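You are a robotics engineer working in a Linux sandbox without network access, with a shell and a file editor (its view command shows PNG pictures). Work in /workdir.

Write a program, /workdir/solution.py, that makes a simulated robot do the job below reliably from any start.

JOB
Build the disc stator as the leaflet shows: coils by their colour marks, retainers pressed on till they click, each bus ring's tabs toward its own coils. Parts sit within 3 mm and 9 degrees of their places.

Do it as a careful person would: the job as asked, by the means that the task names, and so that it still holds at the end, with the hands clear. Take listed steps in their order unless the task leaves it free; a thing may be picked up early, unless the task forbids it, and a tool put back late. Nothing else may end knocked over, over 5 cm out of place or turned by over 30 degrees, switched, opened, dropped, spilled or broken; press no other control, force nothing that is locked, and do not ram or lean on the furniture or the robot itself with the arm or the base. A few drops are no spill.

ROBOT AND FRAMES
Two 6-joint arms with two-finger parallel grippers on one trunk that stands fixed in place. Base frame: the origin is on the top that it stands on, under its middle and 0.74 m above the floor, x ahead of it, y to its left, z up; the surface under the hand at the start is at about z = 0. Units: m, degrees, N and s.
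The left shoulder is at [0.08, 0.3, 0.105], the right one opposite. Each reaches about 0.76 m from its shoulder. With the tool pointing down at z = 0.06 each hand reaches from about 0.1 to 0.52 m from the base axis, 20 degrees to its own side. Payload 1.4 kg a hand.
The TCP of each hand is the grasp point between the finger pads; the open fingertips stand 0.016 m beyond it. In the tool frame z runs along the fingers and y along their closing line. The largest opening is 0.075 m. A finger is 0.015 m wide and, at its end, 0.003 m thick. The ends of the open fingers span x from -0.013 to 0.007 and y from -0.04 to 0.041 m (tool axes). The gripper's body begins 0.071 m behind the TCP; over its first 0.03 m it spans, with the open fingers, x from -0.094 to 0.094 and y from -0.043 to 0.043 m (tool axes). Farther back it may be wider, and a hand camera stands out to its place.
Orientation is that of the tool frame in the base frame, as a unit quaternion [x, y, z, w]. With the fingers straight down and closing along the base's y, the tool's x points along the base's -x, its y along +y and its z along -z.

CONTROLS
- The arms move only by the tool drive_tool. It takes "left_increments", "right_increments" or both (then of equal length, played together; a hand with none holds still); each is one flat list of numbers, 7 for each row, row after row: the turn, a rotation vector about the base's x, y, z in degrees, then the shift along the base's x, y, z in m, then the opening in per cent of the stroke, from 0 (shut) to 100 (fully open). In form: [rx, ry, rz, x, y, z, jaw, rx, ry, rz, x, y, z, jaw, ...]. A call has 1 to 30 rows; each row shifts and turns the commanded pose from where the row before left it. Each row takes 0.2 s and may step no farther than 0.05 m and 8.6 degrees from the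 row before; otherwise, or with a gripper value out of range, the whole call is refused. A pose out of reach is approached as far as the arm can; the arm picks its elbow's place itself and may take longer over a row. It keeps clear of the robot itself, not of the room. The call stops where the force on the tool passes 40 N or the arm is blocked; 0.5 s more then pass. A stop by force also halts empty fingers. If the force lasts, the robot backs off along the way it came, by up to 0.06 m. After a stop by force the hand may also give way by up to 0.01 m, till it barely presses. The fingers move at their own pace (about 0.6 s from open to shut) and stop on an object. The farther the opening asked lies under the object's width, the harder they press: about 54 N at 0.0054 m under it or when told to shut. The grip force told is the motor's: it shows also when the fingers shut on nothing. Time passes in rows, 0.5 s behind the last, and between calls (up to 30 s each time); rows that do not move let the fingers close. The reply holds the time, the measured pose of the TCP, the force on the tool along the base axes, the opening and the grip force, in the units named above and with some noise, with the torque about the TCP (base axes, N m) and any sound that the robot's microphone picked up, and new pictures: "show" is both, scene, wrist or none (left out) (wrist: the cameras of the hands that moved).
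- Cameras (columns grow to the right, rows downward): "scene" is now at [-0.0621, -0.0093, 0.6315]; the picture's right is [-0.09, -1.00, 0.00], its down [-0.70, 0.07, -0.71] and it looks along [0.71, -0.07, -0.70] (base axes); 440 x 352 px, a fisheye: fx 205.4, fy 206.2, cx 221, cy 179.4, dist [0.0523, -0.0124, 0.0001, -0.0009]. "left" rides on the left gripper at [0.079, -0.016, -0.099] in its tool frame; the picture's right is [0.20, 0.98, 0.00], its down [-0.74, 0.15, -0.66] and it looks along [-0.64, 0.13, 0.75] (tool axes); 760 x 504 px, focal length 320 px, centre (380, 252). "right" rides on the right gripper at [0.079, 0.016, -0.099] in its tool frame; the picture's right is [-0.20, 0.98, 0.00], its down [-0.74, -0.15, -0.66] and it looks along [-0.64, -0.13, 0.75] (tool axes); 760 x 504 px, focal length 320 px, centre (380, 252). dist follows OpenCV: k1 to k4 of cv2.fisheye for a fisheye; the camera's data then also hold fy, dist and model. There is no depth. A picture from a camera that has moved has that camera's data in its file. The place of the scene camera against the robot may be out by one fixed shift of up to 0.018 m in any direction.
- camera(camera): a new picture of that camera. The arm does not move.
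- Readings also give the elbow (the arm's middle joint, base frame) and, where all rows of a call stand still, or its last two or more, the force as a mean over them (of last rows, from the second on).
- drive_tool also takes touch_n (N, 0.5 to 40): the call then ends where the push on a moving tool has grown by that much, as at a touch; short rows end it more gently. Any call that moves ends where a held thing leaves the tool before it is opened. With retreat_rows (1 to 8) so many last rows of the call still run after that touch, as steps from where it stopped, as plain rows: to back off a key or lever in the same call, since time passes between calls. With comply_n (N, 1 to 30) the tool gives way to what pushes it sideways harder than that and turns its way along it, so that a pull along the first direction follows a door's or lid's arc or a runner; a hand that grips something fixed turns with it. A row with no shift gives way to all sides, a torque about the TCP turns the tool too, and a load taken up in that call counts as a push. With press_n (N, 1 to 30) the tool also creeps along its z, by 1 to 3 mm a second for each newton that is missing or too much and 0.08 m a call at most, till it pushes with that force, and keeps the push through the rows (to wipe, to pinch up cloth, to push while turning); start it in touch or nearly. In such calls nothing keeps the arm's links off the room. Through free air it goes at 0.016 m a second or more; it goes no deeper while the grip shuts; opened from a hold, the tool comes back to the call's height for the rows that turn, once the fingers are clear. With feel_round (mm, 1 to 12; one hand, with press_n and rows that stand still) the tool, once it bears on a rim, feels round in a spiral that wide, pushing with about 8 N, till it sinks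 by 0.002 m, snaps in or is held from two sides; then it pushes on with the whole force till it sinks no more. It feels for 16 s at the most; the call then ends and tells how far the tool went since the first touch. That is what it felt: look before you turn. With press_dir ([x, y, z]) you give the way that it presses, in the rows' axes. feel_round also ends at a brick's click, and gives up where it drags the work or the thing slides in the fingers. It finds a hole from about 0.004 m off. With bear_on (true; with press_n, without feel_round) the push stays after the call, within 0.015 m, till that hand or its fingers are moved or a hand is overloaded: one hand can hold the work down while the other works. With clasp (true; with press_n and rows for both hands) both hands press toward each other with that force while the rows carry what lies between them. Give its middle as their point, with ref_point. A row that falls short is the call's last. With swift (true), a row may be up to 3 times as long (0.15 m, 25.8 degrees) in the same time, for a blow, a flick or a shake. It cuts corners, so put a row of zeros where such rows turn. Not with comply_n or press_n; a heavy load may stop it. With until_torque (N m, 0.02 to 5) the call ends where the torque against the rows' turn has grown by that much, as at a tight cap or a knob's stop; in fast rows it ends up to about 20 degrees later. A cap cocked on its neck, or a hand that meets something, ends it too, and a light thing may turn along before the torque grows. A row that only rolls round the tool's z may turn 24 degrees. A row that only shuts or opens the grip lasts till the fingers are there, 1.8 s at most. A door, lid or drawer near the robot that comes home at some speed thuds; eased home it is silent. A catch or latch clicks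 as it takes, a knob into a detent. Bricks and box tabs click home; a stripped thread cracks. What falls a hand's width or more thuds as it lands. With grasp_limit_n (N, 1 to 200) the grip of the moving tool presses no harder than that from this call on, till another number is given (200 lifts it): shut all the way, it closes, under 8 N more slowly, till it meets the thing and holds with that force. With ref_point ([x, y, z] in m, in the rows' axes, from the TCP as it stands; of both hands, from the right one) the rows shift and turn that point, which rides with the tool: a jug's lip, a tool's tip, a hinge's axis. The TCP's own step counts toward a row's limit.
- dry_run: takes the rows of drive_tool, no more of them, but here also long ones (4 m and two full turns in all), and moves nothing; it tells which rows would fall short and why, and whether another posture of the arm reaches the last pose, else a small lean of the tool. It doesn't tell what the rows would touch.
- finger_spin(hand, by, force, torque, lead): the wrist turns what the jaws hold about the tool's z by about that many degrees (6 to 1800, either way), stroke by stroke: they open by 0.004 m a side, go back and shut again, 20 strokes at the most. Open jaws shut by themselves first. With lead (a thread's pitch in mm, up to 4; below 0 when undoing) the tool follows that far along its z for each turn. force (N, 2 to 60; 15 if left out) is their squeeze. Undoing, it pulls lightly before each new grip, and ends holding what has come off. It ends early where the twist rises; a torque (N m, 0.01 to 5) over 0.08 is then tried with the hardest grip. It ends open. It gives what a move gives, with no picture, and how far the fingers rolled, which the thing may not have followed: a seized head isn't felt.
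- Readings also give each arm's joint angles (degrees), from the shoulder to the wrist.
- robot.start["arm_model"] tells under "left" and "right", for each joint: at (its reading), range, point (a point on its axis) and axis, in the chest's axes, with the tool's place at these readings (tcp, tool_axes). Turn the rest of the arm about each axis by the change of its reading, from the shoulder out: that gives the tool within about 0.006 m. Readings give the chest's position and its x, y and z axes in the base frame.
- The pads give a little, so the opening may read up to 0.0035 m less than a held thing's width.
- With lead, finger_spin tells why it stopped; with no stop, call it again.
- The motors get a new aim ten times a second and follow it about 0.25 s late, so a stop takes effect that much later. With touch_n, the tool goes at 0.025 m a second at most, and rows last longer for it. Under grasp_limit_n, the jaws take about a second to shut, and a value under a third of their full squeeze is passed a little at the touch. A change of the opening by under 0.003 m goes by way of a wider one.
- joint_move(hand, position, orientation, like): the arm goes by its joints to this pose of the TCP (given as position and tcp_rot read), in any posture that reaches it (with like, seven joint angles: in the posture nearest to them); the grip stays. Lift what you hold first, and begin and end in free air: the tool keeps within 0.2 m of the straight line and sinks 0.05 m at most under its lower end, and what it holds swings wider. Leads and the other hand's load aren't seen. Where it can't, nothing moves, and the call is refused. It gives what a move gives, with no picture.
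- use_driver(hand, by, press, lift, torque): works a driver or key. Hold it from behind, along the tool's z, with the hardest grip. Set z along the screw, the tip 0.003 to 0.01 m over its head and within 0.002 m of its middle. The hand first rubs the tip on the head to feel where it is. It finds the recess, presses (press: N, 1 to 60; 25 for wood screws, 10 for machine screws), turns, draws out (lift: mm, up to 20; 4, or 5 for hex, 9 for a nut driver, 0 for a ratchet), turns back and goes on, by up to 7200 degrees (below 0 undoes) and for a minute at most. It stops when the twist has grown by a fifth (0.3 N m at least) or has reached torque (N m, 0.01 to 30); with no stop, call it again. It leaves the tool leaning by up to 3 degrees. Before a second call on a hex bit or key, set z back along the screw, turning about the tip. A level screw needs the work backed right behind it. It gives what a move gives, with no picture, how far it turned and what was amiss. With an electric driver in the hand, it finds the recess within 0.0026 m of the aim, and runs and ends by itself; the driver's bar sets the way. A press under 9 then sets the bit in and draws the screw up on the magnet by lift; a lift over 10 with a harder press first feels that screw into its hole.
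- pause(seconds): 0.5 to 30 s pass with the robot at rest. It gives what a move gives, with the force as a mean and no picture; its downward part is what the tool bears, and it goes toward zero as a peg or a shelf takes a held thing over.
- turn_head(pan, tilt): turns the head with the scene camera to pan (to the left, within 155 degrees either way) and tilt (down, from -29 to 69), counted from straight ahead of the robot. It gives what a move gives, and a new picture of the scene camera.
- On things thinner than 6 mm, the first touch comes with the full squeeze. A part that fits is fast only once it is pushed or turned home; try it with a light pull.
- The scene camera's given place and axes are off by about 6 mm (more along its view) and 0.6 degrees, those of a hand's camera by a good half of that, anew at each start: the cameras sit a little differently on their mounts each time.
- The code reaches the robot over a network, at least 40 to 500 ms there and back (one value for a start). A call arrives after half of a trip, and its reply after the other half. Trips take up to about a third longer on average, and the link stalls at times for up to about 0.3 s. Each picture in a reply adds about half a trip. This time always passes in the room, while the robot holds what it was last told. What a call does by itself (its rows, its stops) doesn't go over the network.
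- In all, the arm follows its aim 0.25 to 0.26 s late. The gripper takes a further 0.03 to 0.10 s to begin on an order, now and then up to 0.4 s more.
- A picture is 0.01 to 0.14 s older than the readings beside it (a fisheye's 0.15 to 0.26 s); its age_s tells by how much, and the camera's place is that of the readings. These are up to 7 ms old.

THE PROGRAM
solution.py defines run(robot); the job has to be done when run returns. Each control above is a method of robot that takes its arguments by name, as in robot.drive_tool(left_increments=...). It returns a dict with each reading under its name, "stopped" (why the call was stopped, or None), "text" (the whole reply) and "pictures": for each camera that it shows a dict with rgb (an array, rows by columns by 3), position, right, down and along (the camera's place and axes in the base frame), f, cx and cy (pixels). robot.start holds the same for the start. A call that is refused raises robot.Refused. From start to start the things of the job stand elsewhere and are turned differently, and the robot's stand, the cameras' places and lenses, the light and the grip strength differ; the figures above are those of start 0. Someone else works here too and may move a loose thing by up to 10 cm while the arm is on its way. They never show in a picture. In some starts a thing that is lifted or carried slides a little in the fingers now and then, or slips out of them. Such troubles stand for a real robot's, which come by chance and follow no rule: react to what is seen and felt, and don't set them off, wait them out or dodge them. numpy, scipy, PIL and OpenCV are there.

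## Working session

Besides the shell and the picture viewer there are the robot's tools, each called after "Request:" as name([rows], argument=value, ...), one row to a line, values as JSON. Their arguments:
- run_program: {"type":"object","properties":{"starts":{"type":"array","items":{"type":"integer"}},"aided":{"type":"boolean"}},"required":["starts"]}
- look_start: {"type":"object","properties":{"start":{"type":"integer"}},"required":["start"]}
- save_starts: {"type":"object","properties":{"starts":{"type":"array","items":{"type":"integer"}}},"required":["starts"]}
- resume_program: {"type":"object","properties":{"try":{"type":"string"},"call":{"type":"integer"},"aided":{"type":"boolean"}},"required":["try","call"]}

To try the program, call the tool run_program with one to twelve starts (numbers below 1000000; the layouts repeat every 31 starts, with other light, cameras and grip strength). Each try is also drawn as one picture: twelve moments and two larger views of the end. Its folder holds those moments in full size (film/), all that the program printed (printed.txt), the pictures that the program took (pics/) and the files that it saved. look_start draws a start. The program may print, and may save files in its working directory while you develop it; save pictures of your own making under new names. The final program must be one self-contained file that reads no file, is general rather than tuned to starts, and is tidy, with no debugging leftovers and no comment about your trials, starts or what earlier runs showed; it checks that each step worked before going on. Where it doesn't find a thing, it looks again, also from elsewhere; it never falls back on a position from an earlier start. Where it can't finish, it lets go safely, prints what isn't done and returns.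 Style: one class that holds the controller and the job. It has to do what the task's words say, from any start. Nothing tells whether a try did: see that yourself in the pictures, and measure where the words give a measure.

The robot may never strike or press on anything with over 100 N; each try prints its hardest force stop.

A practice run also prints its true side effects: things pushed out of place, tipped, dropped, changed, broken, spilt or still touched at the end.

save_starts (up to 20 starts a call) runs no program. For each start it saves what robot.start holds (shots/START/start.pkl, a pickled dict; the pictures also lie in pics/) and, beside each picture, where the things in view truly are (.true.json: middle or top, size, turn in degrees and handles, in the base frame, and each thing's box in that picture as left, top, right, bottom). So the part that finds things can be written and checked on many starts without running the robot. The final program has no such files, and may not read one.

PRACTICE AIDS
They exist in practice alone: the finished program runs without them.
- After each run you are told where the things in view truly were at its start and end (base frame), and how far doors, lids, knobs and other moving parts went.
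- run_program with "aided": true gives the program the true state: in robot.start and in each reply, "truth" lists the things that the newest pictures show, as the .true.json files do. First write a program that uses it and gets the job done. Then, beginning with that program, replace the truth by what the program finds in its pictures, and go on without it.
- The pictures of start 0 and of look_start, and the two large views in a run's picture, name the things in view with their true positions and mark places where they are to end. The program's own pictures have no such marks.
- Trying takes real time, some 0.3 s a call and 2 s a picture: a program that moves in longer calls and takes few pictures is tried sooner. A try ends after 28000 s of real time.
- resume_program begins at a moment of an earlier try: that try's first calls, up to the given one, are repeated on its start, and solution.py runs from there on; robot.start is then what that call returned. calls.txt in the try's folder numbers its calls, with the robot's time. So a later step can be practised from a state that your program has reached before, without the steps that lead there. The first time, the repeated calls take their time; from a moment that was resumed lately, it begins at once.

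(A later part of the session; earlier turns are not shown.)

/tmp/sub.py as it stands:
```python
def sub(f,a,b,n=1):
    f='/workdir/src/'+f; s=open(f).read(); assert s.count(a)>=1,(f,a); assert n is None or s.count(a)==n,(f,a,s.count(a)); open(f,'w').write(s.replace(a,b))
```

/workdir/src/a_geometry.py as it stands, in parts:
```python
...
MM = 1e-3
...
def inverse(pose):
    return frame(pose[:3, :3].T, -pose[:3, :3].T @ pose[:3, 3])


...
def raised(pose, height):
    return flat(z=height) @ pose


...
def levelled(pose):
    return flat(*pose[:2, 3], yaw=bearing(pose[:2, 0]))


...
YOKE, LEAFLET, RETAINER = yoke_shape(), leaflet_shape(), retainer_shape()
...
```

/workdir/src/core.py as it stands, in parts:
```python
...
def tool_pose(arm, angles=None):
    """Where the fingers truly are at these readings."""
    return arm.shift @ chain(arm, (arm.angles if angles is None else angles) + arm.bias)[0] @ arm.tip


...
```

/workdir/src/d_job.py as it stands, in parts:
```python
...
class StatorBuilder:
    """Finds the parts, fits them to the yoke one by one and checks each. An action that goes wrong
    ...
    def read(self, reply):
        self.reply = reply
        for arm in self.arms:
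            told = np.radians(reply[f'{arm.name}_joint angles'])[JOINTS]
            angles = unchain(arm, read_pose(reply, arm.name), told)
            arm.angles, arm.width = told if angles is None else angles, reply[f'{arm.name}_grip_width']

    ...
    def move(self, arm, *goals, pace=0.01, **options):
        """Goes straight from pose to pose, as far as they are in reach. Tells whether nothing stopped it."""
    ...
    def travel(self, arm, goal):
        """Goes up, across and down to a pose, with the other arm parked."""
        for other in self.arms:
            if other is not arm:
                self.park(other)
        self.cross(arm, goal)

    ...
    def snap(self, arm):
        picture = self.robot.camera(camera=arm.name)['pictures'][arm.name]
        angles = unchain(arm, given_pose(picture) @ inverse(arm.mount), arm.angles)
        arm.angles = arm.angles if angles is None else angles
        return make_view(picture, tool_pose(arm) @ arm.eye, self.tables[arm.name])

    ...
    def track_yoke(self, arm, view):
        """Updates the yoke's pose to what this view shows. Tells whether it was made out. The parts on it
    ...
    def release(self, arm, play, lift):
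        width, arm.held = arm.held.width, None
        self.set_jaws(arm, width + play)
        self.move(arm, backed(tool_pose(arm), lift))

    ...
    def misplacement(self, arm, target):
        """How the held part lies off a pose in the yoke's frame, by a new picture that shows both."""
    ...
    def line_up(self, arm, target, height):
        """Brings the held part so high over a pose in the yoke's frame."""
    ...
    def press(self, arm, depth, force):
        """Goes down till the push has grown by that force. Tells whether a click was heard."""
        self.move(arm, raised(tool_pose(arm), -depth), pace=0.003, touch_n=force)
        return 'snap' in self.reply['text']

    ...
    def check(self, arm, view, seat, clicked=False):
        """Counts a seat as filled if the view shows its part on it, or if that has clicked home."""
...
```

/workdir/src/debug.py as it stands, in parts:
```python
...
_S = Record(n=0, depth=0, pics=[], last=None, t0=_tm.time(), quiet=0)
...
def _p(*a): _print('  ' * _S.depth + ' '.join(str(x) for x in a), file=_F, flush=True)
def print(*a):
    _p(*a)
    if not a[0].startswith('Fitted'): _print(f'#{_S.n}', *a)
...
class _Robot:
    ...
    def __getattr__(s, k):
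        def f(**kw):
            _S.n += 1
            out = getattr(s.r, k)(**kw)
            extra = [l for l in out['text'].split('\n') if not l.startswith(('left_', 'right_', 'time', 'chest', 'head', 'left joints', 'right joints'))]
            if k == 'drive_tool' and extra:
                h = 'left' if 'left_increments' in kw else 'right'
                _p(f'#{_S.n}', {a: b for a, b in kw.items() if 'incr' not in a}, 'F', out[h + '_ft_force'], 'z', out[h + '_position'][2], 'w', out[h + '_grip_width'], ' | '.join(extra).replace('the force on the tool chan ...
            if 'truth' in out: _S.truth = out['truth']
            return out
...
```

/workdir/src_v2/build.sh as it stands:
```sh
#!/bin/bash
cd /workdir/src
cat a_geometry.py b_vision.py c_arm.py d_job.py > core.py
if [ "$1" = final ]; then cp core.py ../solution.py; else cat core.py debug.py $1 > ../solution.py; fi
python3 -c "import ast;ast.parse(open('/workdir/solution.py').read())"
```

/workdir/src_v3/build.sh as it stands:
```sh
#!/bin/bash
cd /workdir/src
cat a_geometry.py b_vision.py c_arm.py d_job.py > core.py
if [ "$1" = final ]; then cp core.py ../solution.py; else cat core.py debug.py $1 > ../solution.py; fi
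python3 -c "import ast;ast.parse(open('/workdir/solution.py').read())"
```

```bash
cd /workdir; awk '/#302 insert/,/#371/' runs/018_start10/dbg.txt | grep -v "#[0-9]* held" | cut -c1-200; grep "blue coil" runs/018_start13/dbg.txt | head -3 | cut -c1-250;  grep -A14 "^#374 t" runs/018_start15/dbg.txt | cut -c1-220 | tail -9
```

```text
#302 insert left seat [-25.6 -44.3  40.2 180.    0. ] held [  -1.3   -2.7   12.7 -120.7  179.7]
     #304 yoke [322.8  78.6   0.1  89.5   0.2] 0.77 385/1.00 47 ERR [ 2.54  0.37 20.83  0.5  -0.21  0.07]  cpu 0.0
     #306 yoke [322.1  78.4   0.5  89.6   0.2] 0.74 358/1.00 40 ERR [-0.27  0.75  9.41  0.23 -0.12 -0.29]  cpu 0.0
     #308 yoke [321.9  78.    0.6  89.4   0.2] 0.77 369/1.00 40 ERR [-0.99 -0.05  8.46  0.   -0.03 -0.24]  cpu 0.0
     #310 yoke [322.4  78.1   0.3  89.5   0.2] 0.76 370/1.00 43 ERR [-0.53  0.15 11.01 -0.12 -0.09  0.05]  cpu 0.0
  #311 {'touch_n': 6} F [-0.3, 0.9, 0.2] z 0.0537 w 0.0268 stopped in row 7 (left hand): TOUCH
     #312 yoke [322.   78.1   0.3  89.4   0.3] 0.74 346/1.00 34 ERR [-0.    0.64  0.73  0.41 -0.19  0.1 ]  cpu 0.1
  #313 {'touch_n': 12} F [-1.2, 0.8, -0.5] z 0.0525 w 0.0268 stopped in row 4 (left hand): TOUCH
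  #314 {'touch_n': 20} F [1.8, -1.0, 3.3] z 0.0525 w 0.0268 stopped in row 7 (left hand): TOUCH
     #316 yoke [322.1  78.4   1.   89.4   0.2] 0.73 355/0.98 40 ERR [ 0.32  1.09 10.19  0.24 -0.15  0.23]  cpu 0.1
     #318 yoke [322.2  78.3   1.   89.5   0.2] 0.77 374/1.00 44 ERR [-0.98 -0.63 11.06 -0.08  0.15  0.17]  cpu 0.0
     #320 yoke [321.9  77.9   0.2  89.3   0.2] 0.76 369/1.00 43 ERR [-0.58  0.12 10.37  0.11  0.02 -0.  ]  cpu 0.1
  #321 {'touch_n': 6} F [-0.5, 1.3, 0.3] z 0.0542 w 0.0268 stopped in row 7 (left hand): TOUCH
     #322 yoke [321.8  78.    0.1  89.4   0.3] 0.75 350/1.00 33 ERR [ 0.09  0.65  1.18  0.57 -0.12  0.01]  cpu 0.0
  #323 {'touch_n': 12} F [-2.7, 2.3, 0.9] z 0.0531 w 0.0268 stopped in row 5 (left hand): TOUCH
  #324 {'touch_n': 20} F [-0.9, 0.6, 0.9] z 0.0522 w 0.0268 stopped in row 7 (left hand): TOUCH
  #325 {'touch_n': 10} F [-1.1, 0.9, 2.3] z 0.0533 w 0.0268 stopped in row 4 (left hand): TOUCH
  #328 CHECK True 0.96 89 [-0.04 -0.08  1.03 -0.06 -1.01  0.17]
Fitted a retainer.
#328 t=549.1 choose right retainer [ 381.  -174.9   10.9   -0.9    0.9] pitch 23 w 0.028 cost 5.4 cpu 0.5
  #331 refind [ 376.6 -171.9    0.8   -0.9    0.5] tool [ 379.9 -179.    61.1  -91.2  156.3] cpu 0.1
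  #334 refind [ 376.6 -169.7    0.6   -1.1    0.5] tool [ 376.4 -176.2   16.8  -91.2  156.1] cpu 0.1
  #336 refind [ 375.9 -168.8    1.1   -1.2    0.5] tool [ 376.5 -171.8   16.9  -91.1  156.2] cpu 0.1
#339 insert right seat [  25.6  -44.3   40.2 -165.     0. ] held [ -0.2  -3.2  14.7 -89.9 155.5]
  #340 {} F [-0.1, -1.2, -0.8] z 0.1134 w 0.0 heard: thud | stopped in row 14 (right hand): the held thing left the tool; the commanded pose is now the measured one
Planning afresh for a retainer: it slipped out of the fingers.
#341 look [ 302.8  -36.   113.9 -151.1  160.6] 0 retainer
  #343 notice cpu 2.4 +retainer[ 330.3 -109.    12.     8.     1. ]
#343 t=576.5 choose left retainer [ 330.3 -109.    12.     8.     1. ] pitch -1 w 0.028 cost 2.5 cpu 0.8
  #347 refind [ 337.4 -109.2   12.1   14.2    0.5] tool [ 329.3 -109.5   61.1    8.3  179.8] cpu 0.1
  #350 refind [ 335.2 -109.3    9.4   14.7    0.8] tool [ 339.3 -106.9   27.    14.3  179.3] cpu 0.1
  #352 refind [ 334.6 -110.2   10.4   14.9    0.3] tool [ 337.5 -109.7   22.9   14.7  179.3] cpu 0.1
#355 insert left seat [ 25.6 -44.3  40.2 -45.    0. ] held [  3.8   0.2  12.   -0.5 179.5]
     #357 yoke [323.   78.    0.3  89.4   0.4] 0.73 429/0.99 132 ERR [-0.71 -1.39 19.81  0.46  0.09  0.4 ]  cpu 0.1
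     #359 yoke [323.2  78.6   0.3  89.5   0.3] 0.72 390/0.99 132 ERR [-0.84 -0.15 10.08  0.05  0.45  0.01]  cpu 0.1
     #361 yoke [322.8  78.3   0.6  89.4   0.3] 0.73 382/1.00 133 ERR [-0.45  1.5   7.08  0.06  0.33  0.01]  cpu 0.1
     #363 yoke [322.3  77.6   0.2  89.3   0.2] 0.74 391/1.00 133 ERR [ 0.82 -0.04 11.95 -0.12  0.03  0.04]  cpu 0.1
  #364 {'touch_n': 6} F [-1.4, 0.5, 0.4] z 0.0541 w 0.0269 stopped in row 7 (left hand): TOUCH
     #365 yoke [323.3  78.8   0.5  89.6   0.3] 0.75 375/0.98 130 ERR [-0.11  0.25  0.75  0.11 -0.45 -0.03]  cpu 0.1
  #366 {'touch_n': 12} F [-0.9, 0.3, 1.1] z 0.053 w 0.0269 stopped in row 4 (left hand): TOUCH
  #367 {'touch_n': 20} F [-1.2, -0.1, 2.4] z 0.0528 w 0.0269 heard: snap | stopped in row 6 (left hand): TOUCH
  #370 CHECK True 0.74 78 [ 0.13  0.    0.2   0.   -0.01 -0.12]
Fitted a retainer.
#370 t=622.7 choose right red bus ring [ 504.9 -279.1    0.8   47.7    1. ] pitch 11 w 0.044 cost 4.0 cpu 0.1
  #373 refind [ 504.5 -277.5    0.5   47.6    0.6] tool [ 503.1 -281.4   60.9 -132.5  168.3] cpu 0.1
  #376 refind [ 503.9 -274.8    0.7   47.7    1.2] tool [ 503.  -277.7   16.1 -132.1  168.5] cpu 0.1
#379 insert right seat [ 0.  0. 41.  0.  0.] held [ -3.5   0.1  15.4 180.  167.3]
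     #381 yoke [322.4  77.6  -0.2  89.3   0.2] 0.82 553/1.00 74 ERR [-0.36  0.96 45.02  0.03 -0.19  0.3 ]  cpu 0.1
     #383 yoke [322.1  78.    0.8  89.3   0.1] 0.81 546/1.00 72 ERR [-0.26 -0.91 30.49  0.21  0.26 -0.11]  cpu 0.1
     #385 yoke [321.4  78.1   0.6  89.4   0.1] 0.82 542/1.00 72 ERR [ 0.13 -1.21 34.14  0.05  0.14 -0.04]  cpu 0.1
     #387 yoke [321.5  78.4   1.   89.4   0.1] 0.83 553/1.00 71 ERR [-0.47 -0.93 30.59  0.12 -0.05 -0.12]  cpu 0.1
     #389 yoke [320.3  79.2   0.5  89.5   0.1] 0.84 558/1.00 71 ERR [ 0.03 -1.15 34.71 -0.08 -0.14  0.02]  cpu 0.1
     #391 yoke [320.9  78.9   0.6  89.4   0.1] 0.81 541/1.00 71 ERR [ 0.22 -0.52 34.05  0.01 -0.11 -0.01]  cpu 0.1
  #392 {'touch_n': 6} F [-2.0, -1.9, -0.2] z 0.0588 w 0.0424 stopped in row 15 (right hand): TOUCH
     #393 yoke [320.9  78.7   0.4  89.4   0.2] 0.77 548/0.96 99 ERR [ 0.09 -0.2   0.73 -0.6  -0.37  0.18]  cpu 0.1
  #396 CHECK True 0.90 89 [-0.22 -0.16  0.36 -0.01 -0.71 -0.26]
Fitted a red bus ring.
#396 t=665.9 choose right yellow bus ring [ 339.6 -416.2   -1.1   80.9    1.5] pitch -1 w 0.044 cost 8.3 cpu 0.3
  #398 refind [ 341.4 -414.8    3.4   79.8    1.7] tool [ 337.4 -418.9   58.8 -126.7  179.7] cpu 0.1
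  #401 refind [ 341.4 -413.7    3.7   79.9    1.7] tool [ 340.7 -415.4   19.1 -127.1  178.2] cpu 0.1
#404 insert right seat [   0.    0.   49. -120.    0.] held [ -2.    0.8  15.3 153.3 179.4]
Planning afresh for a yellow bus ring: the place is out of reach.
#404 insert right seat [   0.    0.   49. -120.    0.] held [ -2.    0.8  15.3 153.3 179.4]
Planning afresh for a yellow bus ring: the place is out of reach.
#404 set down
  spot [140.   10.    4.  102.2   0. ] -> [140.   10.    4.  102.2   0. ] pitch 1 cost 3.1 cpu 0.7
  #408 {'touch_n': 4} F [-0.6, -1.0, 0.2] z 0.0244 w 0.0426 stopped in row 9 (right hand): TOUCH
#412 t=695.7 choose left yellow bus ring [139.7   9.6   7.6 101.9   0.4] pitch -0 w 0.044 cost 3.1 cpu 0.1
  #415 refind [141.3   9.2   9.1 101.7   0.8] tool [139.9  10.5  58.8 102.  179.6] cpu 0.1
  #418 refind [141.4   9.2   8.7 102.    1.1] tool [141.5  10.2  26.2 102.  178.7] cpu 0.1
  #420 refind [141.3   9.1   8.7 102.    1. ] tool [141.6  10.4  22.3 101.7 179.2] cpu 0.1
#423 insert left seat [ 0.  0. 49. 60.  0.] held [  1.2   0.   13.8  -0.1 179.6]
     #425 yoke [322.5  77.8  -0.3  89.4   0.1] 0.88 656/1.00 84 ERR [-1.07  1.07 36.76  0.16 -0.08 -0.53]  cpu 0.1
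     #427 yoke [322.8  78.3   0.4  89.5   0.3] 0.86 649/1.00 87 ERR [-0.11  0.31 24.39 -0.02 -0.46  0.03]  cpu 0.1
  #428 {'touch_n': 6} F [0.0, 0.4, 0.5] z 0.0638 w 0.0425 stopped in row 11 (left hand): TOUCH
     #429 yoke [322.4  78.3   0.4  89.5   0.2] 0.83 654/1.00 110 ERR [ 1.13  0.38  1.84  0.12 -0.68  0.51]  cpu 0.1
  #432 CHECK True 0.91 110 [ 0.95  0.26  2.02  0.11 -0.19  0.37]
Fitted a yellow bus ring.
#432 t=728.7 choose right blue bus ring [ 283.  -241.8   -0.5   52.2    1.5] pitch 10 w 0.044 cost 5.9 cpu 0.2
  #435 refind [ 283.5 -242.2    2.2   52.8    0.6] tool [ 280.8 -242.5   59.9 -127.6  168.5] cpu 0.1
  #438 refind [ 283.3 -241.6    2.1   52.9    0.9] tool [ 282.6 -243.8   18.7 -126.7  168.8] cpu 0.1
#441 insert right seat [  0.   0.  57. -60.   0.] held [  -3.     0.1   16.6 -179.6  167.7]
     #443 yoke [322.5  78.4  -0.2  89.4   0.3] 0.84 675/1.00 77 ERR [-0.35 -0.33 28.31  0.07  0.81  0.38]  cpu 0.1
     #445 yoke [321.8  79.2   0.5  89.5   0.3] 0.83 651/1.00 72 ERR [-0.89 -0.74 15.2  -0.08  0.11 -0.25]  cpu 0.1
     #447 yoke [322.   79.4   0.6  89.5   0.3] 0.83 640/1.00 72 ERR [-0.15 -0.73 16.11 -0.02 -0.05 -0.25]  cpu 0.1
  #448 {'touch_n': 6} F [-1.0, -2.0, -1.7] z 0.0757 w 0.0425 stopped in row 10 (right hand): TOUCH
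     #449 yoke [322.3  78.9   0.3  89.4   0.3] 0.81 649/1.00 94 ERR [ 0.39 -0.04  0.68  0.32 -0.58 -0.07]  cpu 0.1
  #452 CHECK True 0.86 112 [ 0.21 -0.22  0.87 -0.13  0.25  0.21]
Fitted a blue bus ring.
The stator is built.
cpu 54 real 1070
    #28 notice cpu 1.0 +yellow coil[556.5 659.8  17.1 -88.5   0.4] +blue coil[367.7 672.4  19.2 -98.    0.9] +unknown thing[481.9 478.7  16.    0.    0. ]
    #30 notice cpu 1.1 -unknown thing[481.9 478.7  16.    0.    0. ] +red coil[349.1 443.4  14.6 136.9   0.7] +red coil[292.8 533.8  15.6 176.8   0.8] +blue coil[461.6 463.8  14.5 151.1   1. ]
    blue coil[362.3 670.3  16.7 -98.2   0.6] 
  #378 refind [ 151.3 -214.7    5.   112.4    0.7] tool [ 146.2 -212.8   72.   139.5  156.1] cpu 0.1
  #379 {} F [0.4, 0.7, 0.0] z 0.0714 w 0.0556 right hand out of reach, approached as far as the arm can: row 2 (row 2: the arm would meet the robot's body; short by 0.004 m and 0.0 degrees) | stops so far: 1
  #380 {'touch_n': 10} F [0.2, 0.2, 1.0] z 0.0263 w 0.0556 right hand out of reach, approached as far as the arm can: row 8 (row 8: the arm would meet the robot's body; short by 0.003 m and 0.0 degrees) | stops so far: 1
  #381 refind [ 149.9 -215.1    5.1  112.2    0.6] tool [ 149.6 -212.7   26.   139.4  155.4] cpu 0.1
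  #382 {'touch_n': 12} F [1.4, 1.1, 0.5] z 0.0247 w 0.0556 stops so far: 1
  #383 refind [ 149.9 -215.1    5.   111.8    0.6] tool [ 150.3 -212.6   24.3  139.3  155.4] cpu 0.1
  #384 {'touch_n': 12} F [-0.1, 0.7, 1.7] z 0.0247 w 0.0556 stops so far: 1
  #385 refind [ 150.  -215.1    5.   111.7    0.7] tool [ 150.3 -212.7   24.2  139.3  155.4] cpu 0.1
  #386 {'touch_n': 12} F [0.5, 0.1, 1.3] z 0.0246 w 0.0556 stops so far: 1
```

```bash
cd /workdir; sed -n 304,323p runs/018_start13/calls.txt | cut -c1-330; grep -c heard runs/018_start13/calls.txt; grep -h -o "heard: [a-z, ]*" runs/01[5678]*/dbg.txt | sort | uniq -c; cat runs/018_start13/pics/$(ls runs/018_start13/pics | grep json | tail -1)
```

```text
304 452.2 s drive_tool
305 452.2 s camera
306 454.3 s drive_tool
307 454.4 s camera
308 456.0 s drive_tool
309 457.7 s drive_tool
310 459.1 s drive_tool
311 459.1 s camera
312 461.0 s drive_tool
313 461.1 s camera
314 463.0 s drive_tool
315 463.0 s camera
316 464.9 s drive_tool
317 465.0 s camera
318 467.0 s drive_tool
319 467.1 s camera
320 468.6 s drive_tool
321 470.3 s drive_tool
322 471.7 s drive_tool
323 471.8 s camera
0
      1 heard: pop
      4 heard: pop 
     86 heard: snap 
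      1 heard: thud 
{"position": [0.2487, 0.2329, 0.1929], "right": [-0.6508, 0.7508, -0.1128], "down": [0.485, 0.5255, 0.699], "along": [0.5841, 0.4003, -0.7061], "f": 320.3, "cx": 380.0, "cy": 252.0, "age_s": 0.045}
```

```bash
cd /workdir; python3 dev/show.py 018_start13 80 305p 307p 319p 329p 340p 350p
```

```text
305p [('retainer', 0.97, 66), ('yoke', 1.0, 43)]
307p [('retainer', 0.99, 67), ('yoke', 1.0, 33)]
319p [('retainer', 0.99, 67), ('yoke', 0.97, 33)]
329p [('retainer', 0.93, 65), ('yoke', 0.97, 32)]
340p [('retainer', 0.94, 66), ('yoke', 0.97, 34)]
350p [('yoke', 0.89, 47), ('retainer', 0.99, 92)]
```

View /workdir/view/a.png

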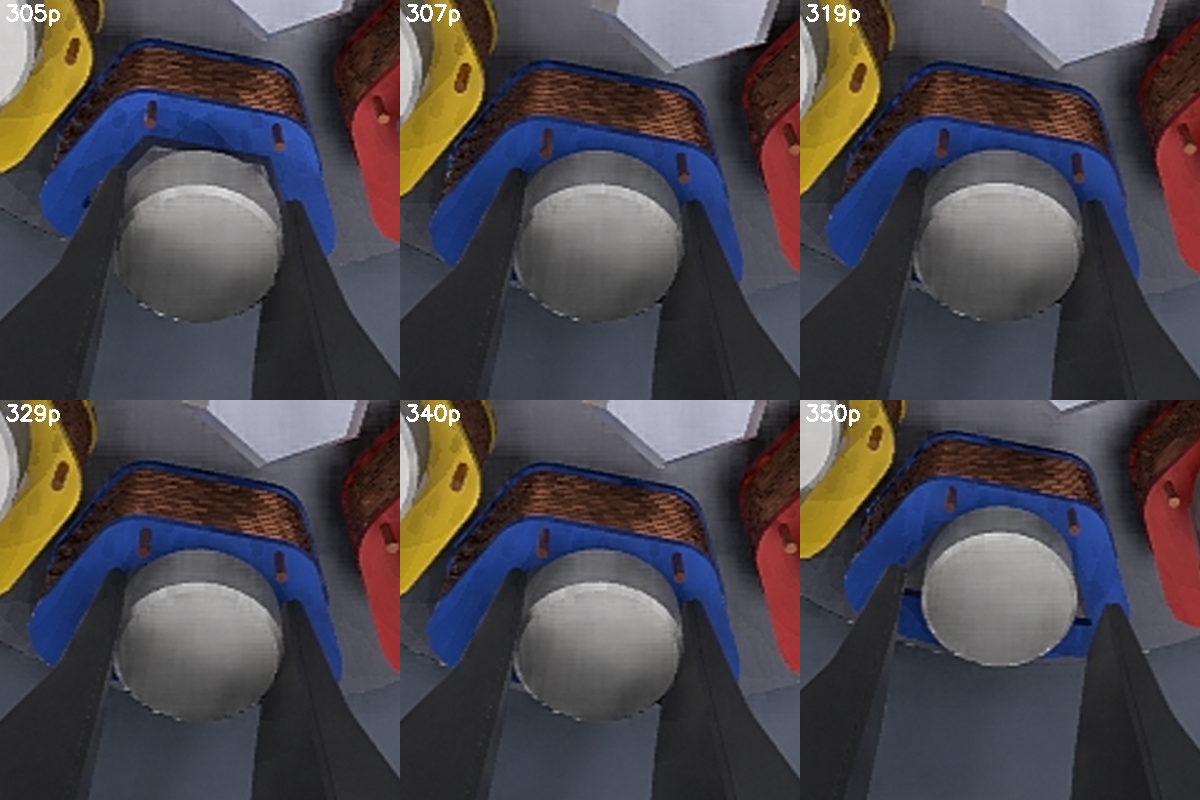

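```bash
cd /workdir; grep -B7 -A3 "heard: pop" runs/01[567]*/dbg.txt -h | cut -c1-200 | head -60; cat > solution.py <<'E'
def show(tag, r):
    print(tag, [l for l in r['text'].split('\n') if not l.startswith(('right_', 'chest', 'head', 'right joints', 'left_joint', 'left_elbow', 'left_tcp','left_gr'))], sorted(r) if tag=='cam' else '')
def run(robot):
    show('start', robot.start)
    show('cam', robot.camera(camera='left'))
    show('pause', robot.pause(seconds=1))
    for i in range(8):
        show('up%d' % i, robot.drive_tool(left_increments=[0,0,0,0,0,0.0015,0]))
E
```

```text
  #478 held [ 0.03 -0.04 -0.01 -0.1   0.02  0.  ] 0.92 49 w 0.0267
     yoke [326.3 134.    1.1  90.4   0.3] 1.00 45 ERR [-0.51  0.25 11.34 -0.13  0.25  0.02]
  #479 {'touch_n': 6} F [0.0, -1.0, 4.3] z 0.052 w 0.0267 heard: snap | stopped in row 8 (left hand): TOUCH ['heard']
  #480 held [ 0.    0.02  0.06 -0.09  0.03 -0.  ] 0.98 52 w 0.0267
Trying the retainer again: the yoke is not where it was.
#480 set down
  spot [290.  460.    0.  -40.2   0. ] cpu 1.7
  #481 {} F [-0.9, -0.6, 1.3] z 0.0904 w 0.0267 heard: pop ['heard']
  #482 held [-0.12 -0.02  0.13 -0.08  0.05  0.  ] 0.94 50 w 0.0267
  #483 {'touch_n': 8} F [-0.4, 1.1, 1.7] z 0.0282 w 0.0267  []
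  #484 {'touch_n': 4} F [-0.4, -0.2, 1.5] z 0.0182 w 0.0267 stopped in row 8 (left hand): TOUCH []
--
  #247 held [ 0.02 -0.01  0.01 -0.05 -0.01  0.  ] 1.00 51 w 0.0267
     yoke [311.1  82.    0.   90.3   0.1] 1.00 149 ERR [-0.25  0.2  10.17  0.03  0.12 -0.13]
  #248 {'touch_n': 6} F [0.5, 0.8, 2.1] z 0.0531 w 0.0267 stopped in row 7 (left hand): TOUCH []
  #249 held [-0.01  0.04 -0.08 -0.15  0.02  0.  ] 1.00 51 w 0.0267
     yoke [310.6  81.9   0.4  90.3   0.1] 0.99 156 ERR [-0.18  0.31 -0.09 -0.15  0.15 -0.2 ]
  #250 {'touch_n': 12} F [-1.3, 1.5, 1.8] z 0.0521 w 0.0267 stopped in row 6 (left hand): TOUCH []
  #251 {'touch_n': 20} F [-1.9, 0.8, 2.2] z 0.0518 w 0.0267 heard: snap | stopped in row 8 (left hand): TOUCH ['heard']
  #253 {} F [0.5, -0.3, -1.0] z 0.0668 w 0.0338 heard: pop ['heard']
     yoke [310.4  81.5   0.6  90.2   0.2] 1.00 155 
  #254 CHECK 0.91 [ 0.1   0.29  0.51 -0.82  0.57  0.01]
Fitted a retainer.
```

Request:
resume_program(try="runs/018_start13", call=306)

```text
start 13: the program ran to its end; ended at 417 s after 10 calls; force stops 0; side effects: none; picture: runs/019_start13/film.png
truly, at the start (base frame, m): red coil middle [0.359, 0.441, 0.016], turned 136.0 degrees; yellow coil middle [0.139, 0.447, 0.016], turned 30.0 degrees; blue coil middle [0.374, 0.669, 0.016], turned -99.0 degrees; blue coil middle [0.473, 0.46, 0.016], turned 151.0 degrees; red coil middle [0.303, 0.532, 0.016], turned 176.0 degrees; yellow coil middle [0.562, 0.652, 0.016], turned -89.0 degrees; red bus ring middle [0.424, -0.06, 0.004], turned -139.0 degrees; yellow bus ring middle [0.479, -0.194, 0.004], turned 42.0 degrees; blue bus ring middle [0.276, -0.047, 0.004], turned 117.0 degrees; coil retainer middle [0.256, 0.154, 0.006], turned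 -117.0 degrees; coil retainer middle [0.272, 0.082, 0.006], turned 143.0 degrees; coil retainer middle [0.362, 0.101, 0.006], turned -160.0 degrees; coil retainer middle [0.339, 0.051, 0.006], turned 79.0 degrees; coil retainer middle [0.425, 0.126, 0.006], turned -151.0 degrees; coil retainer middle [0.443, 0.069, 0.006], turned -154.0 degrees; stator yoke middle [0.32, 0.28, 0.034], turned -90.0 degrees
truly, at the end (base frame, m): red coil middle [0.32, 0.331, 0.026], turned 90.0 degrees; yellow coil middle [0.364, 0.255, 0.026], turned -30.0 degrees; blue coil middle [0.374, 0.669, 0.016], turned -99.0 degrees; blue coil middle [0.473, 0.46, 0.016], turned 151.0 degrees; red coil middle [0.321, 0.23, 0.026], turned -90.0 degrees; yellow coil middle [0.275, 0.306, 0.026], turned 150.0 degrees; red bus ring middle [0.424, -0.06, 0.004], turned -139.0 degrees; yellow bus ring middle [0.479, -0.194, 0.004], turned 42.0 degrees; blue bus ring middle [0.276, -0.047, 0.004], turned 117.0 degrees; coil retainer middle [0.256, 0.154, 0.006], turned -117.0 degrees; coil retainer middle [0.272, 0.082, 0.006], turned 143.0 degrees; coil retainer middle [0.362, 0.101, 0.006], turned -160.0 degrees; coil retainer middle [0.339, 0.051, 0.006], turned 79.0 degrees; coil retainer middle [0.425, 0.126, 0.006], turned -151.0 degrees; coil retainer middle [0.443, 0.069, 0.006], turned -154.0 degrees; stator yoke middle [0.32, 0.28, 0.034], turned -90.0 degrees
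start ['time: 409.2', 'left_position: [0.4695, 0.4664, 0.1071]', 'left_ft_force: [2.1, 1.2, 0.9]', 'left_wrist_torque: [-0.02, 0.01, -0.02]', "left joints allow a turn about the tool's z of: [160.0, -80.0]"] 
cam ['taken'] ['pictures', 'stopped', 'taken', 'text']
pause ['time: 410.9', 'left_position: [0.4694, 0.4663, 0.1071]', 'left_ft_force: [2.5, 1.3, 1.7]', 'left_mean force: [2.27, 1.17, 0.67]', 'left_wrist_torque: [-0.01, 0.01, 0.0]'] 
up0 ['time: 411.6', 'left_position: [0.4704, 0.4666, 0.109]', 'left_ft_force: [-0.5, -0.1, 0.0]', 'left_wrist_torque: [0.01, -0.02, 0.01]', "left joints allow a turn about the tool's z of: [160.0, -80.0]"] 
up1 ['time: 412.4', 'left_position: [0.4716, 0.4676, 0.1126]', 'left_ft_force: [-2.5, -0.6, -1.1]', 'left_wrist_torque: [-0.01, 0.0, -0.03]', "left joints allow a turn about the tool's z of: [160.0, -80.0]"] 
up2 ['time: 413.1', 'left_position: [0.4731, 0.468, 0.1146]', 'left_ft_force: [-2.8, -1.0, -0.4]', 'left_wrist_torque: [0.01, -0.05, -0.01]', "left joints allow a turn about the tool's z of: [160.0, -80.0]"] 
up3 ['time: 413.9', 'left_position: [0.4742, 0.4689, 0.1154]', 'left_ft_force: [-2.3, -1.4, -1.3]', 'left_wrist_torque: [-0.01, -0.06, 0.0]', "left joints allow a turn about the tool's z of: [160.0, -80.0]"] 
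up4 ['time: 414.7', 'left_position: [0.474, 0.4687, 0.1156]', 'left_ft_force: [0.5, 1.2, 0.1]', 'left_wrist_torque: [0.05, -0.03, -0.03]', "left joints allow a turn about the tool's z of: [160.0, -80.0]"] 
up5 ['time: 415.4', 'left_position: [0.4767, 0.4706, 0.1187]', 'left_ft_force: [0.9, 1.5, 0.3]', 'left_wrist_torque: [0.05, -0.09, 0.02]', "left joints allow a turn about the tool's z of: [160.0, -80.0]"] 
up6 ['time: 416.2', 'left_position: [0.4781, 0.4711, 0.1202]', 'left_ft_force: [-2.1, -2.0, -1.1]', 'left_wrist_torque: [0.07, -0.13, 0.0]', "left joints allow a turn about the tool's z of: [160.0, -80.0]"] 
up7 ['time: 417.0', 'left_position: [0.4813, 0.4734, 0.1214]', 'left_ft_force: [2.5, 0.7, -0.8]', 'left_wrist_torque: [0.07, -0.13, 0.0]', "left joints allow a turn about the tool's z of: [160.0, -80.0]"]
```

```bash
cd /workdir/src; python3 - <<'E'
exec(open('/tmp/sub.py').read())
sub('debug.py',"""            if 'truth' in out""","""            elif 'heard' in out['text'] or 'heard' in out: _p(f'#{_S.n}', k, 'HEARD', out.get('heard'), extra)
            if 'truth' in out""")
E
cat > exp_c.py <<'E'

_init = StatorBuilder.__init__
def _init2(self, robot):
    _init(self, robot)
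    self.seats = [s for s in self.seats if s.shape is RETAINER]
StatorBuilder.__init__ = _init2

def _insert(self, arm, seat, target):
    _S.seat = target; shape = arm.held.shape; k = 6 - len(self.seats)
    drop = shape.entry + shape.half + 3 * MM - target[2, 3]
    self.travel(arm, levelled(self.yoke) @ raised(target, drop + 9 * MM) @ inverse(arm.held.pose))
    def step(tag, d, still=2, **o):
        r = self.robot.drive_tool(**{f'{arm.name}_increments': [0, 0, 0, *(np.array(d) * MM).tolist(), 0] + [0] * 7 * still}, **o); self.read(r)
        _p(f'   EXP #{_S.n}', tag, 'p', np.array(r[f'{arm.name}_position']) * 1e3, 'F', r.get(f'{arm.name}_mean force'), 'T', r[f'{arm.name}_wrist_torque'], 'w', arm.width, r.get('heard'), r['stopped'])
        return r['text']
    for cyc in range(2):
        self.line_up(arm, target, drop)
        _p('CYCLE', k, cyc)
        if cyc == 0:
            self.move(arm, raised(tool_pose(arm), -drop + 2 * MM), pace=0.003)
            n = 0
            for i in range(22):
                n += 1
                if 'snap' in step('down%d' % i, (0, 0, -1)): break
            for i in range(6 * (k % 2)):
                n += 2
                if 'pop' in step('more%d' % i, (0, 0, -2)): break
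            for i in range(30):
                if 'pop' in step('up%d' % i, (0, 0, 2 if i < n // 2 - 2 else 1)): break
        else:
            self.press(arm, drop + 10 * MM, 6)
            self.misplacement(arm, target)
            r = self.robot.pause(seconds=1); _p('pause', r.get('heard'), r.get(f'{arm.name}_mean force'))
            for i in range(10):
                if 'snap' in step('down%d' % i, (0, 0, -1.5)): break
            for j in range(i + 1): step('back', (0, 0, 1.5), 0)
            way = [(1, 0, 0), (0, 1, 0)][k % 2]
            for i in range(8):
                if 'pop' in step('side%d' % i, np.multiply(way, 1.5)): break
            step('back', np.multiply(way, -1.5 * (i + 1)))
        if cyc == 0: self.move(arm, raised(tool_pose(arm), drop))
    self.release(arm, 6 * MM, drop + 9 * MM)
    view = self.snap(arm); self.track_yoke(arm, view); self.check(arm, view, seat, True)
StatorBuilder.insert = _insert
E
./build.sh exp_c.py
```

```text
(no output)
```

Request:
run_program(starts=[13,10])

```text
start 13: the program ran to its end; ended at 549 s after 462 calls; force stops 1, the hardest at 41 N; side effects: none; picture: runs/020_start13/film.png
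truly, at the start (base frame, m): red coil middle [0.359, 0.441, 0.016], turned 136.0 degrees; yellow coil middle [0.139, 0.447, 0.016], turned 30.0 degrees; blue coil middle [0.374, 0.669, 0.016], turned -99.0 degrees; blue coil middle [0.473, 0.46, 0.016], turned 151.0 degrees; red coil middle [0.303, 0.532, 0.016], turned 176.0 degrees; yellow coil middle [0.562, 0.652, 0.016], turned -89.0 degrees; red bus ring middle [0.424, -0.06, 0.004], turned -139.0 degrees; yellow bus ring middle [0.479, -0.194, 0.004], turned 42.0 degrees; blue bus ring middle [0.276, -0.047, 0.004], turned 117.0 degrees; coil retainer middle [0.256, 0.154, 0.006], turned -117.0 degrees; coil retainer middle [0.272, 0.082, 0.006], turned 143.0 degrees; coil retainer middle [0.362, 0.101, 0.006], turned -160.0 degrees; coil retainer middle [0.339, 0.051, 0.006], turned 79.0 degrees; coil retainer middle [0.425, 0.126, 0.006], turned -151.0 degrees; coil retainer middle [0.443, 0.069, 0.006], turned -154.0 degrees; stator yoke middle [0.32, 0.28, 0.034], turned -90.0 degrees
truly, at the end (base frame, m): red coil middle [0.359, 0.441, 0.016], turned 136.0 degrees; blue coil middle [0.473, 0.46, 0.016], turned 151.0 degrees; red coil middle [0.303, 0.532, 0.016], turned 176.0 degrees; yellow coil middle [0.562, 0.652, 0.016], turned -89.0 degrees; red bus ring middle [0.424, -0.06, 0.004], turned -139.0 degrees; yellow bus ring middle [0.479, -0.194, 0.004], turned 42.0 degrees; blue bus ring middle [0.276, -0.047, 0.004], turned 117.0 degrees; coil retainer middle [0.32, 0.331, 0.04], turned -25.0 degrees; coil retainer middle [0.276, 0.305, 0.042], turned -67.0 degrees; coil retainer middle [0.276, 0.255, 0.042], turned 170.0 degrees; coil retainer middle [0.321, 0.229, 0.04], turned 50.0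 degrees; coil retainer middle [0.365, 0.255, 0.04], turned -174.0 degrees; coil retainer middle [0.364, 0.306, 0.04], turned -131.0 degrees; stator yoke middle [0.32, 0.28, 0.034], turned -90.0 degrees
#383 Planning afresh for a retainer: it is no longer as it lay.
#462 The stator is built.
#462 cpu 20 real 827

start 10: the program ran to its end; ended at 672 s after 482 calls; force stops 0; side effects: none; picture: runs/020_start10/film.png
truly, at the start (base frame, m): red coil middle [0.265, 0.265, 0.016], turned 37.0 degrees; yellow coil middle [0.319, 0.361, 0.016], turned -116.0 degrees; blue coil middle [0.129, 0.415, 0.016], turned -170.0 degrees; blue coil middle [0.429, 0.216, 0.016], turned -125.0 degrees; red coil middle [0.416, 0.328, 0.016], turned 174.0 degrees; yellow coil middle [0.386, 0.449, 0.016], turned 77.0 degrees; red bus ring middle [0.506, -0.272, 0.004], turned 48.0 degrees; yellow bus ring middle [0.345, -0.41, 0.004], turned -100.0 degrees; blue bus ring middle [0.285, -0.238, 0.004], turned -127.0 degrees; coil retainer middle [0.252, -0.058, 0.006], turned 65.0 degrees; coil retainer middle [0.186, -0.068, 0.006], turned -175.0 degrees; coil retainer middle [0.383, -0.052, 0.006], turned -11.0 degrees; coil retainer middle [0.237, -0.108, 0.006], turned 93.0 degrees; coil retainer middle [0.463, 0.072, 0.006], turned -18.0 degrees; coil retainer middle [0.377, -0.168, 0.006], turned -46.0 degrees; leaflet middle [0.607, 0.142, 0.133], turned -90.0 degrees
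truly, at the end (base frame, m): red coil middle [0.265, 0.265, 0.016], turned 37.0 degrees; yellow coil middle [0.319, 0.361, 0.016], turned -116.0 degrees; blue coil middle [0.429, 0.216, 0.016], turned -125.0 degrees; red coil middle [0.416, 0.328, 0.016], turned 174.0 degrees; yellow coil middle [0.386, 0.449, 0.016], turned 77.0 degrees; red bus ring middle [0.506, -0.272, 0.004], turned 48.0 degrees; yellow bus ring middle [0.345, -0.41, 0.004], turned -100.0 degrees; blue bus ring middle [0.285, -0.238, 0.004], turned -127.0 degrees; coil retainer middle [0.32, 0.131, 0.04], turned 155.0 degrees; coil retainer middle [0.32, 0.029, 0.04], turned 150.0 degrees; coil retainer middle [0.364, 0.055, 0.04], turned -52.0 degrees; coil retainer middle [0.276, 0.055, 0.04], turned 103.0 degrees; coil retainer middle [0.276, 0.106, 0.042], turned 130.0 degrees; coil retainer middle [0.364, 0.106, 0.04], turned 170.0 degrees; stator yoke middle [0.32, 0.08, 0.034], turned -90.0 degrees
#482 The stator is built.
#482 cpu 29 real 961
```

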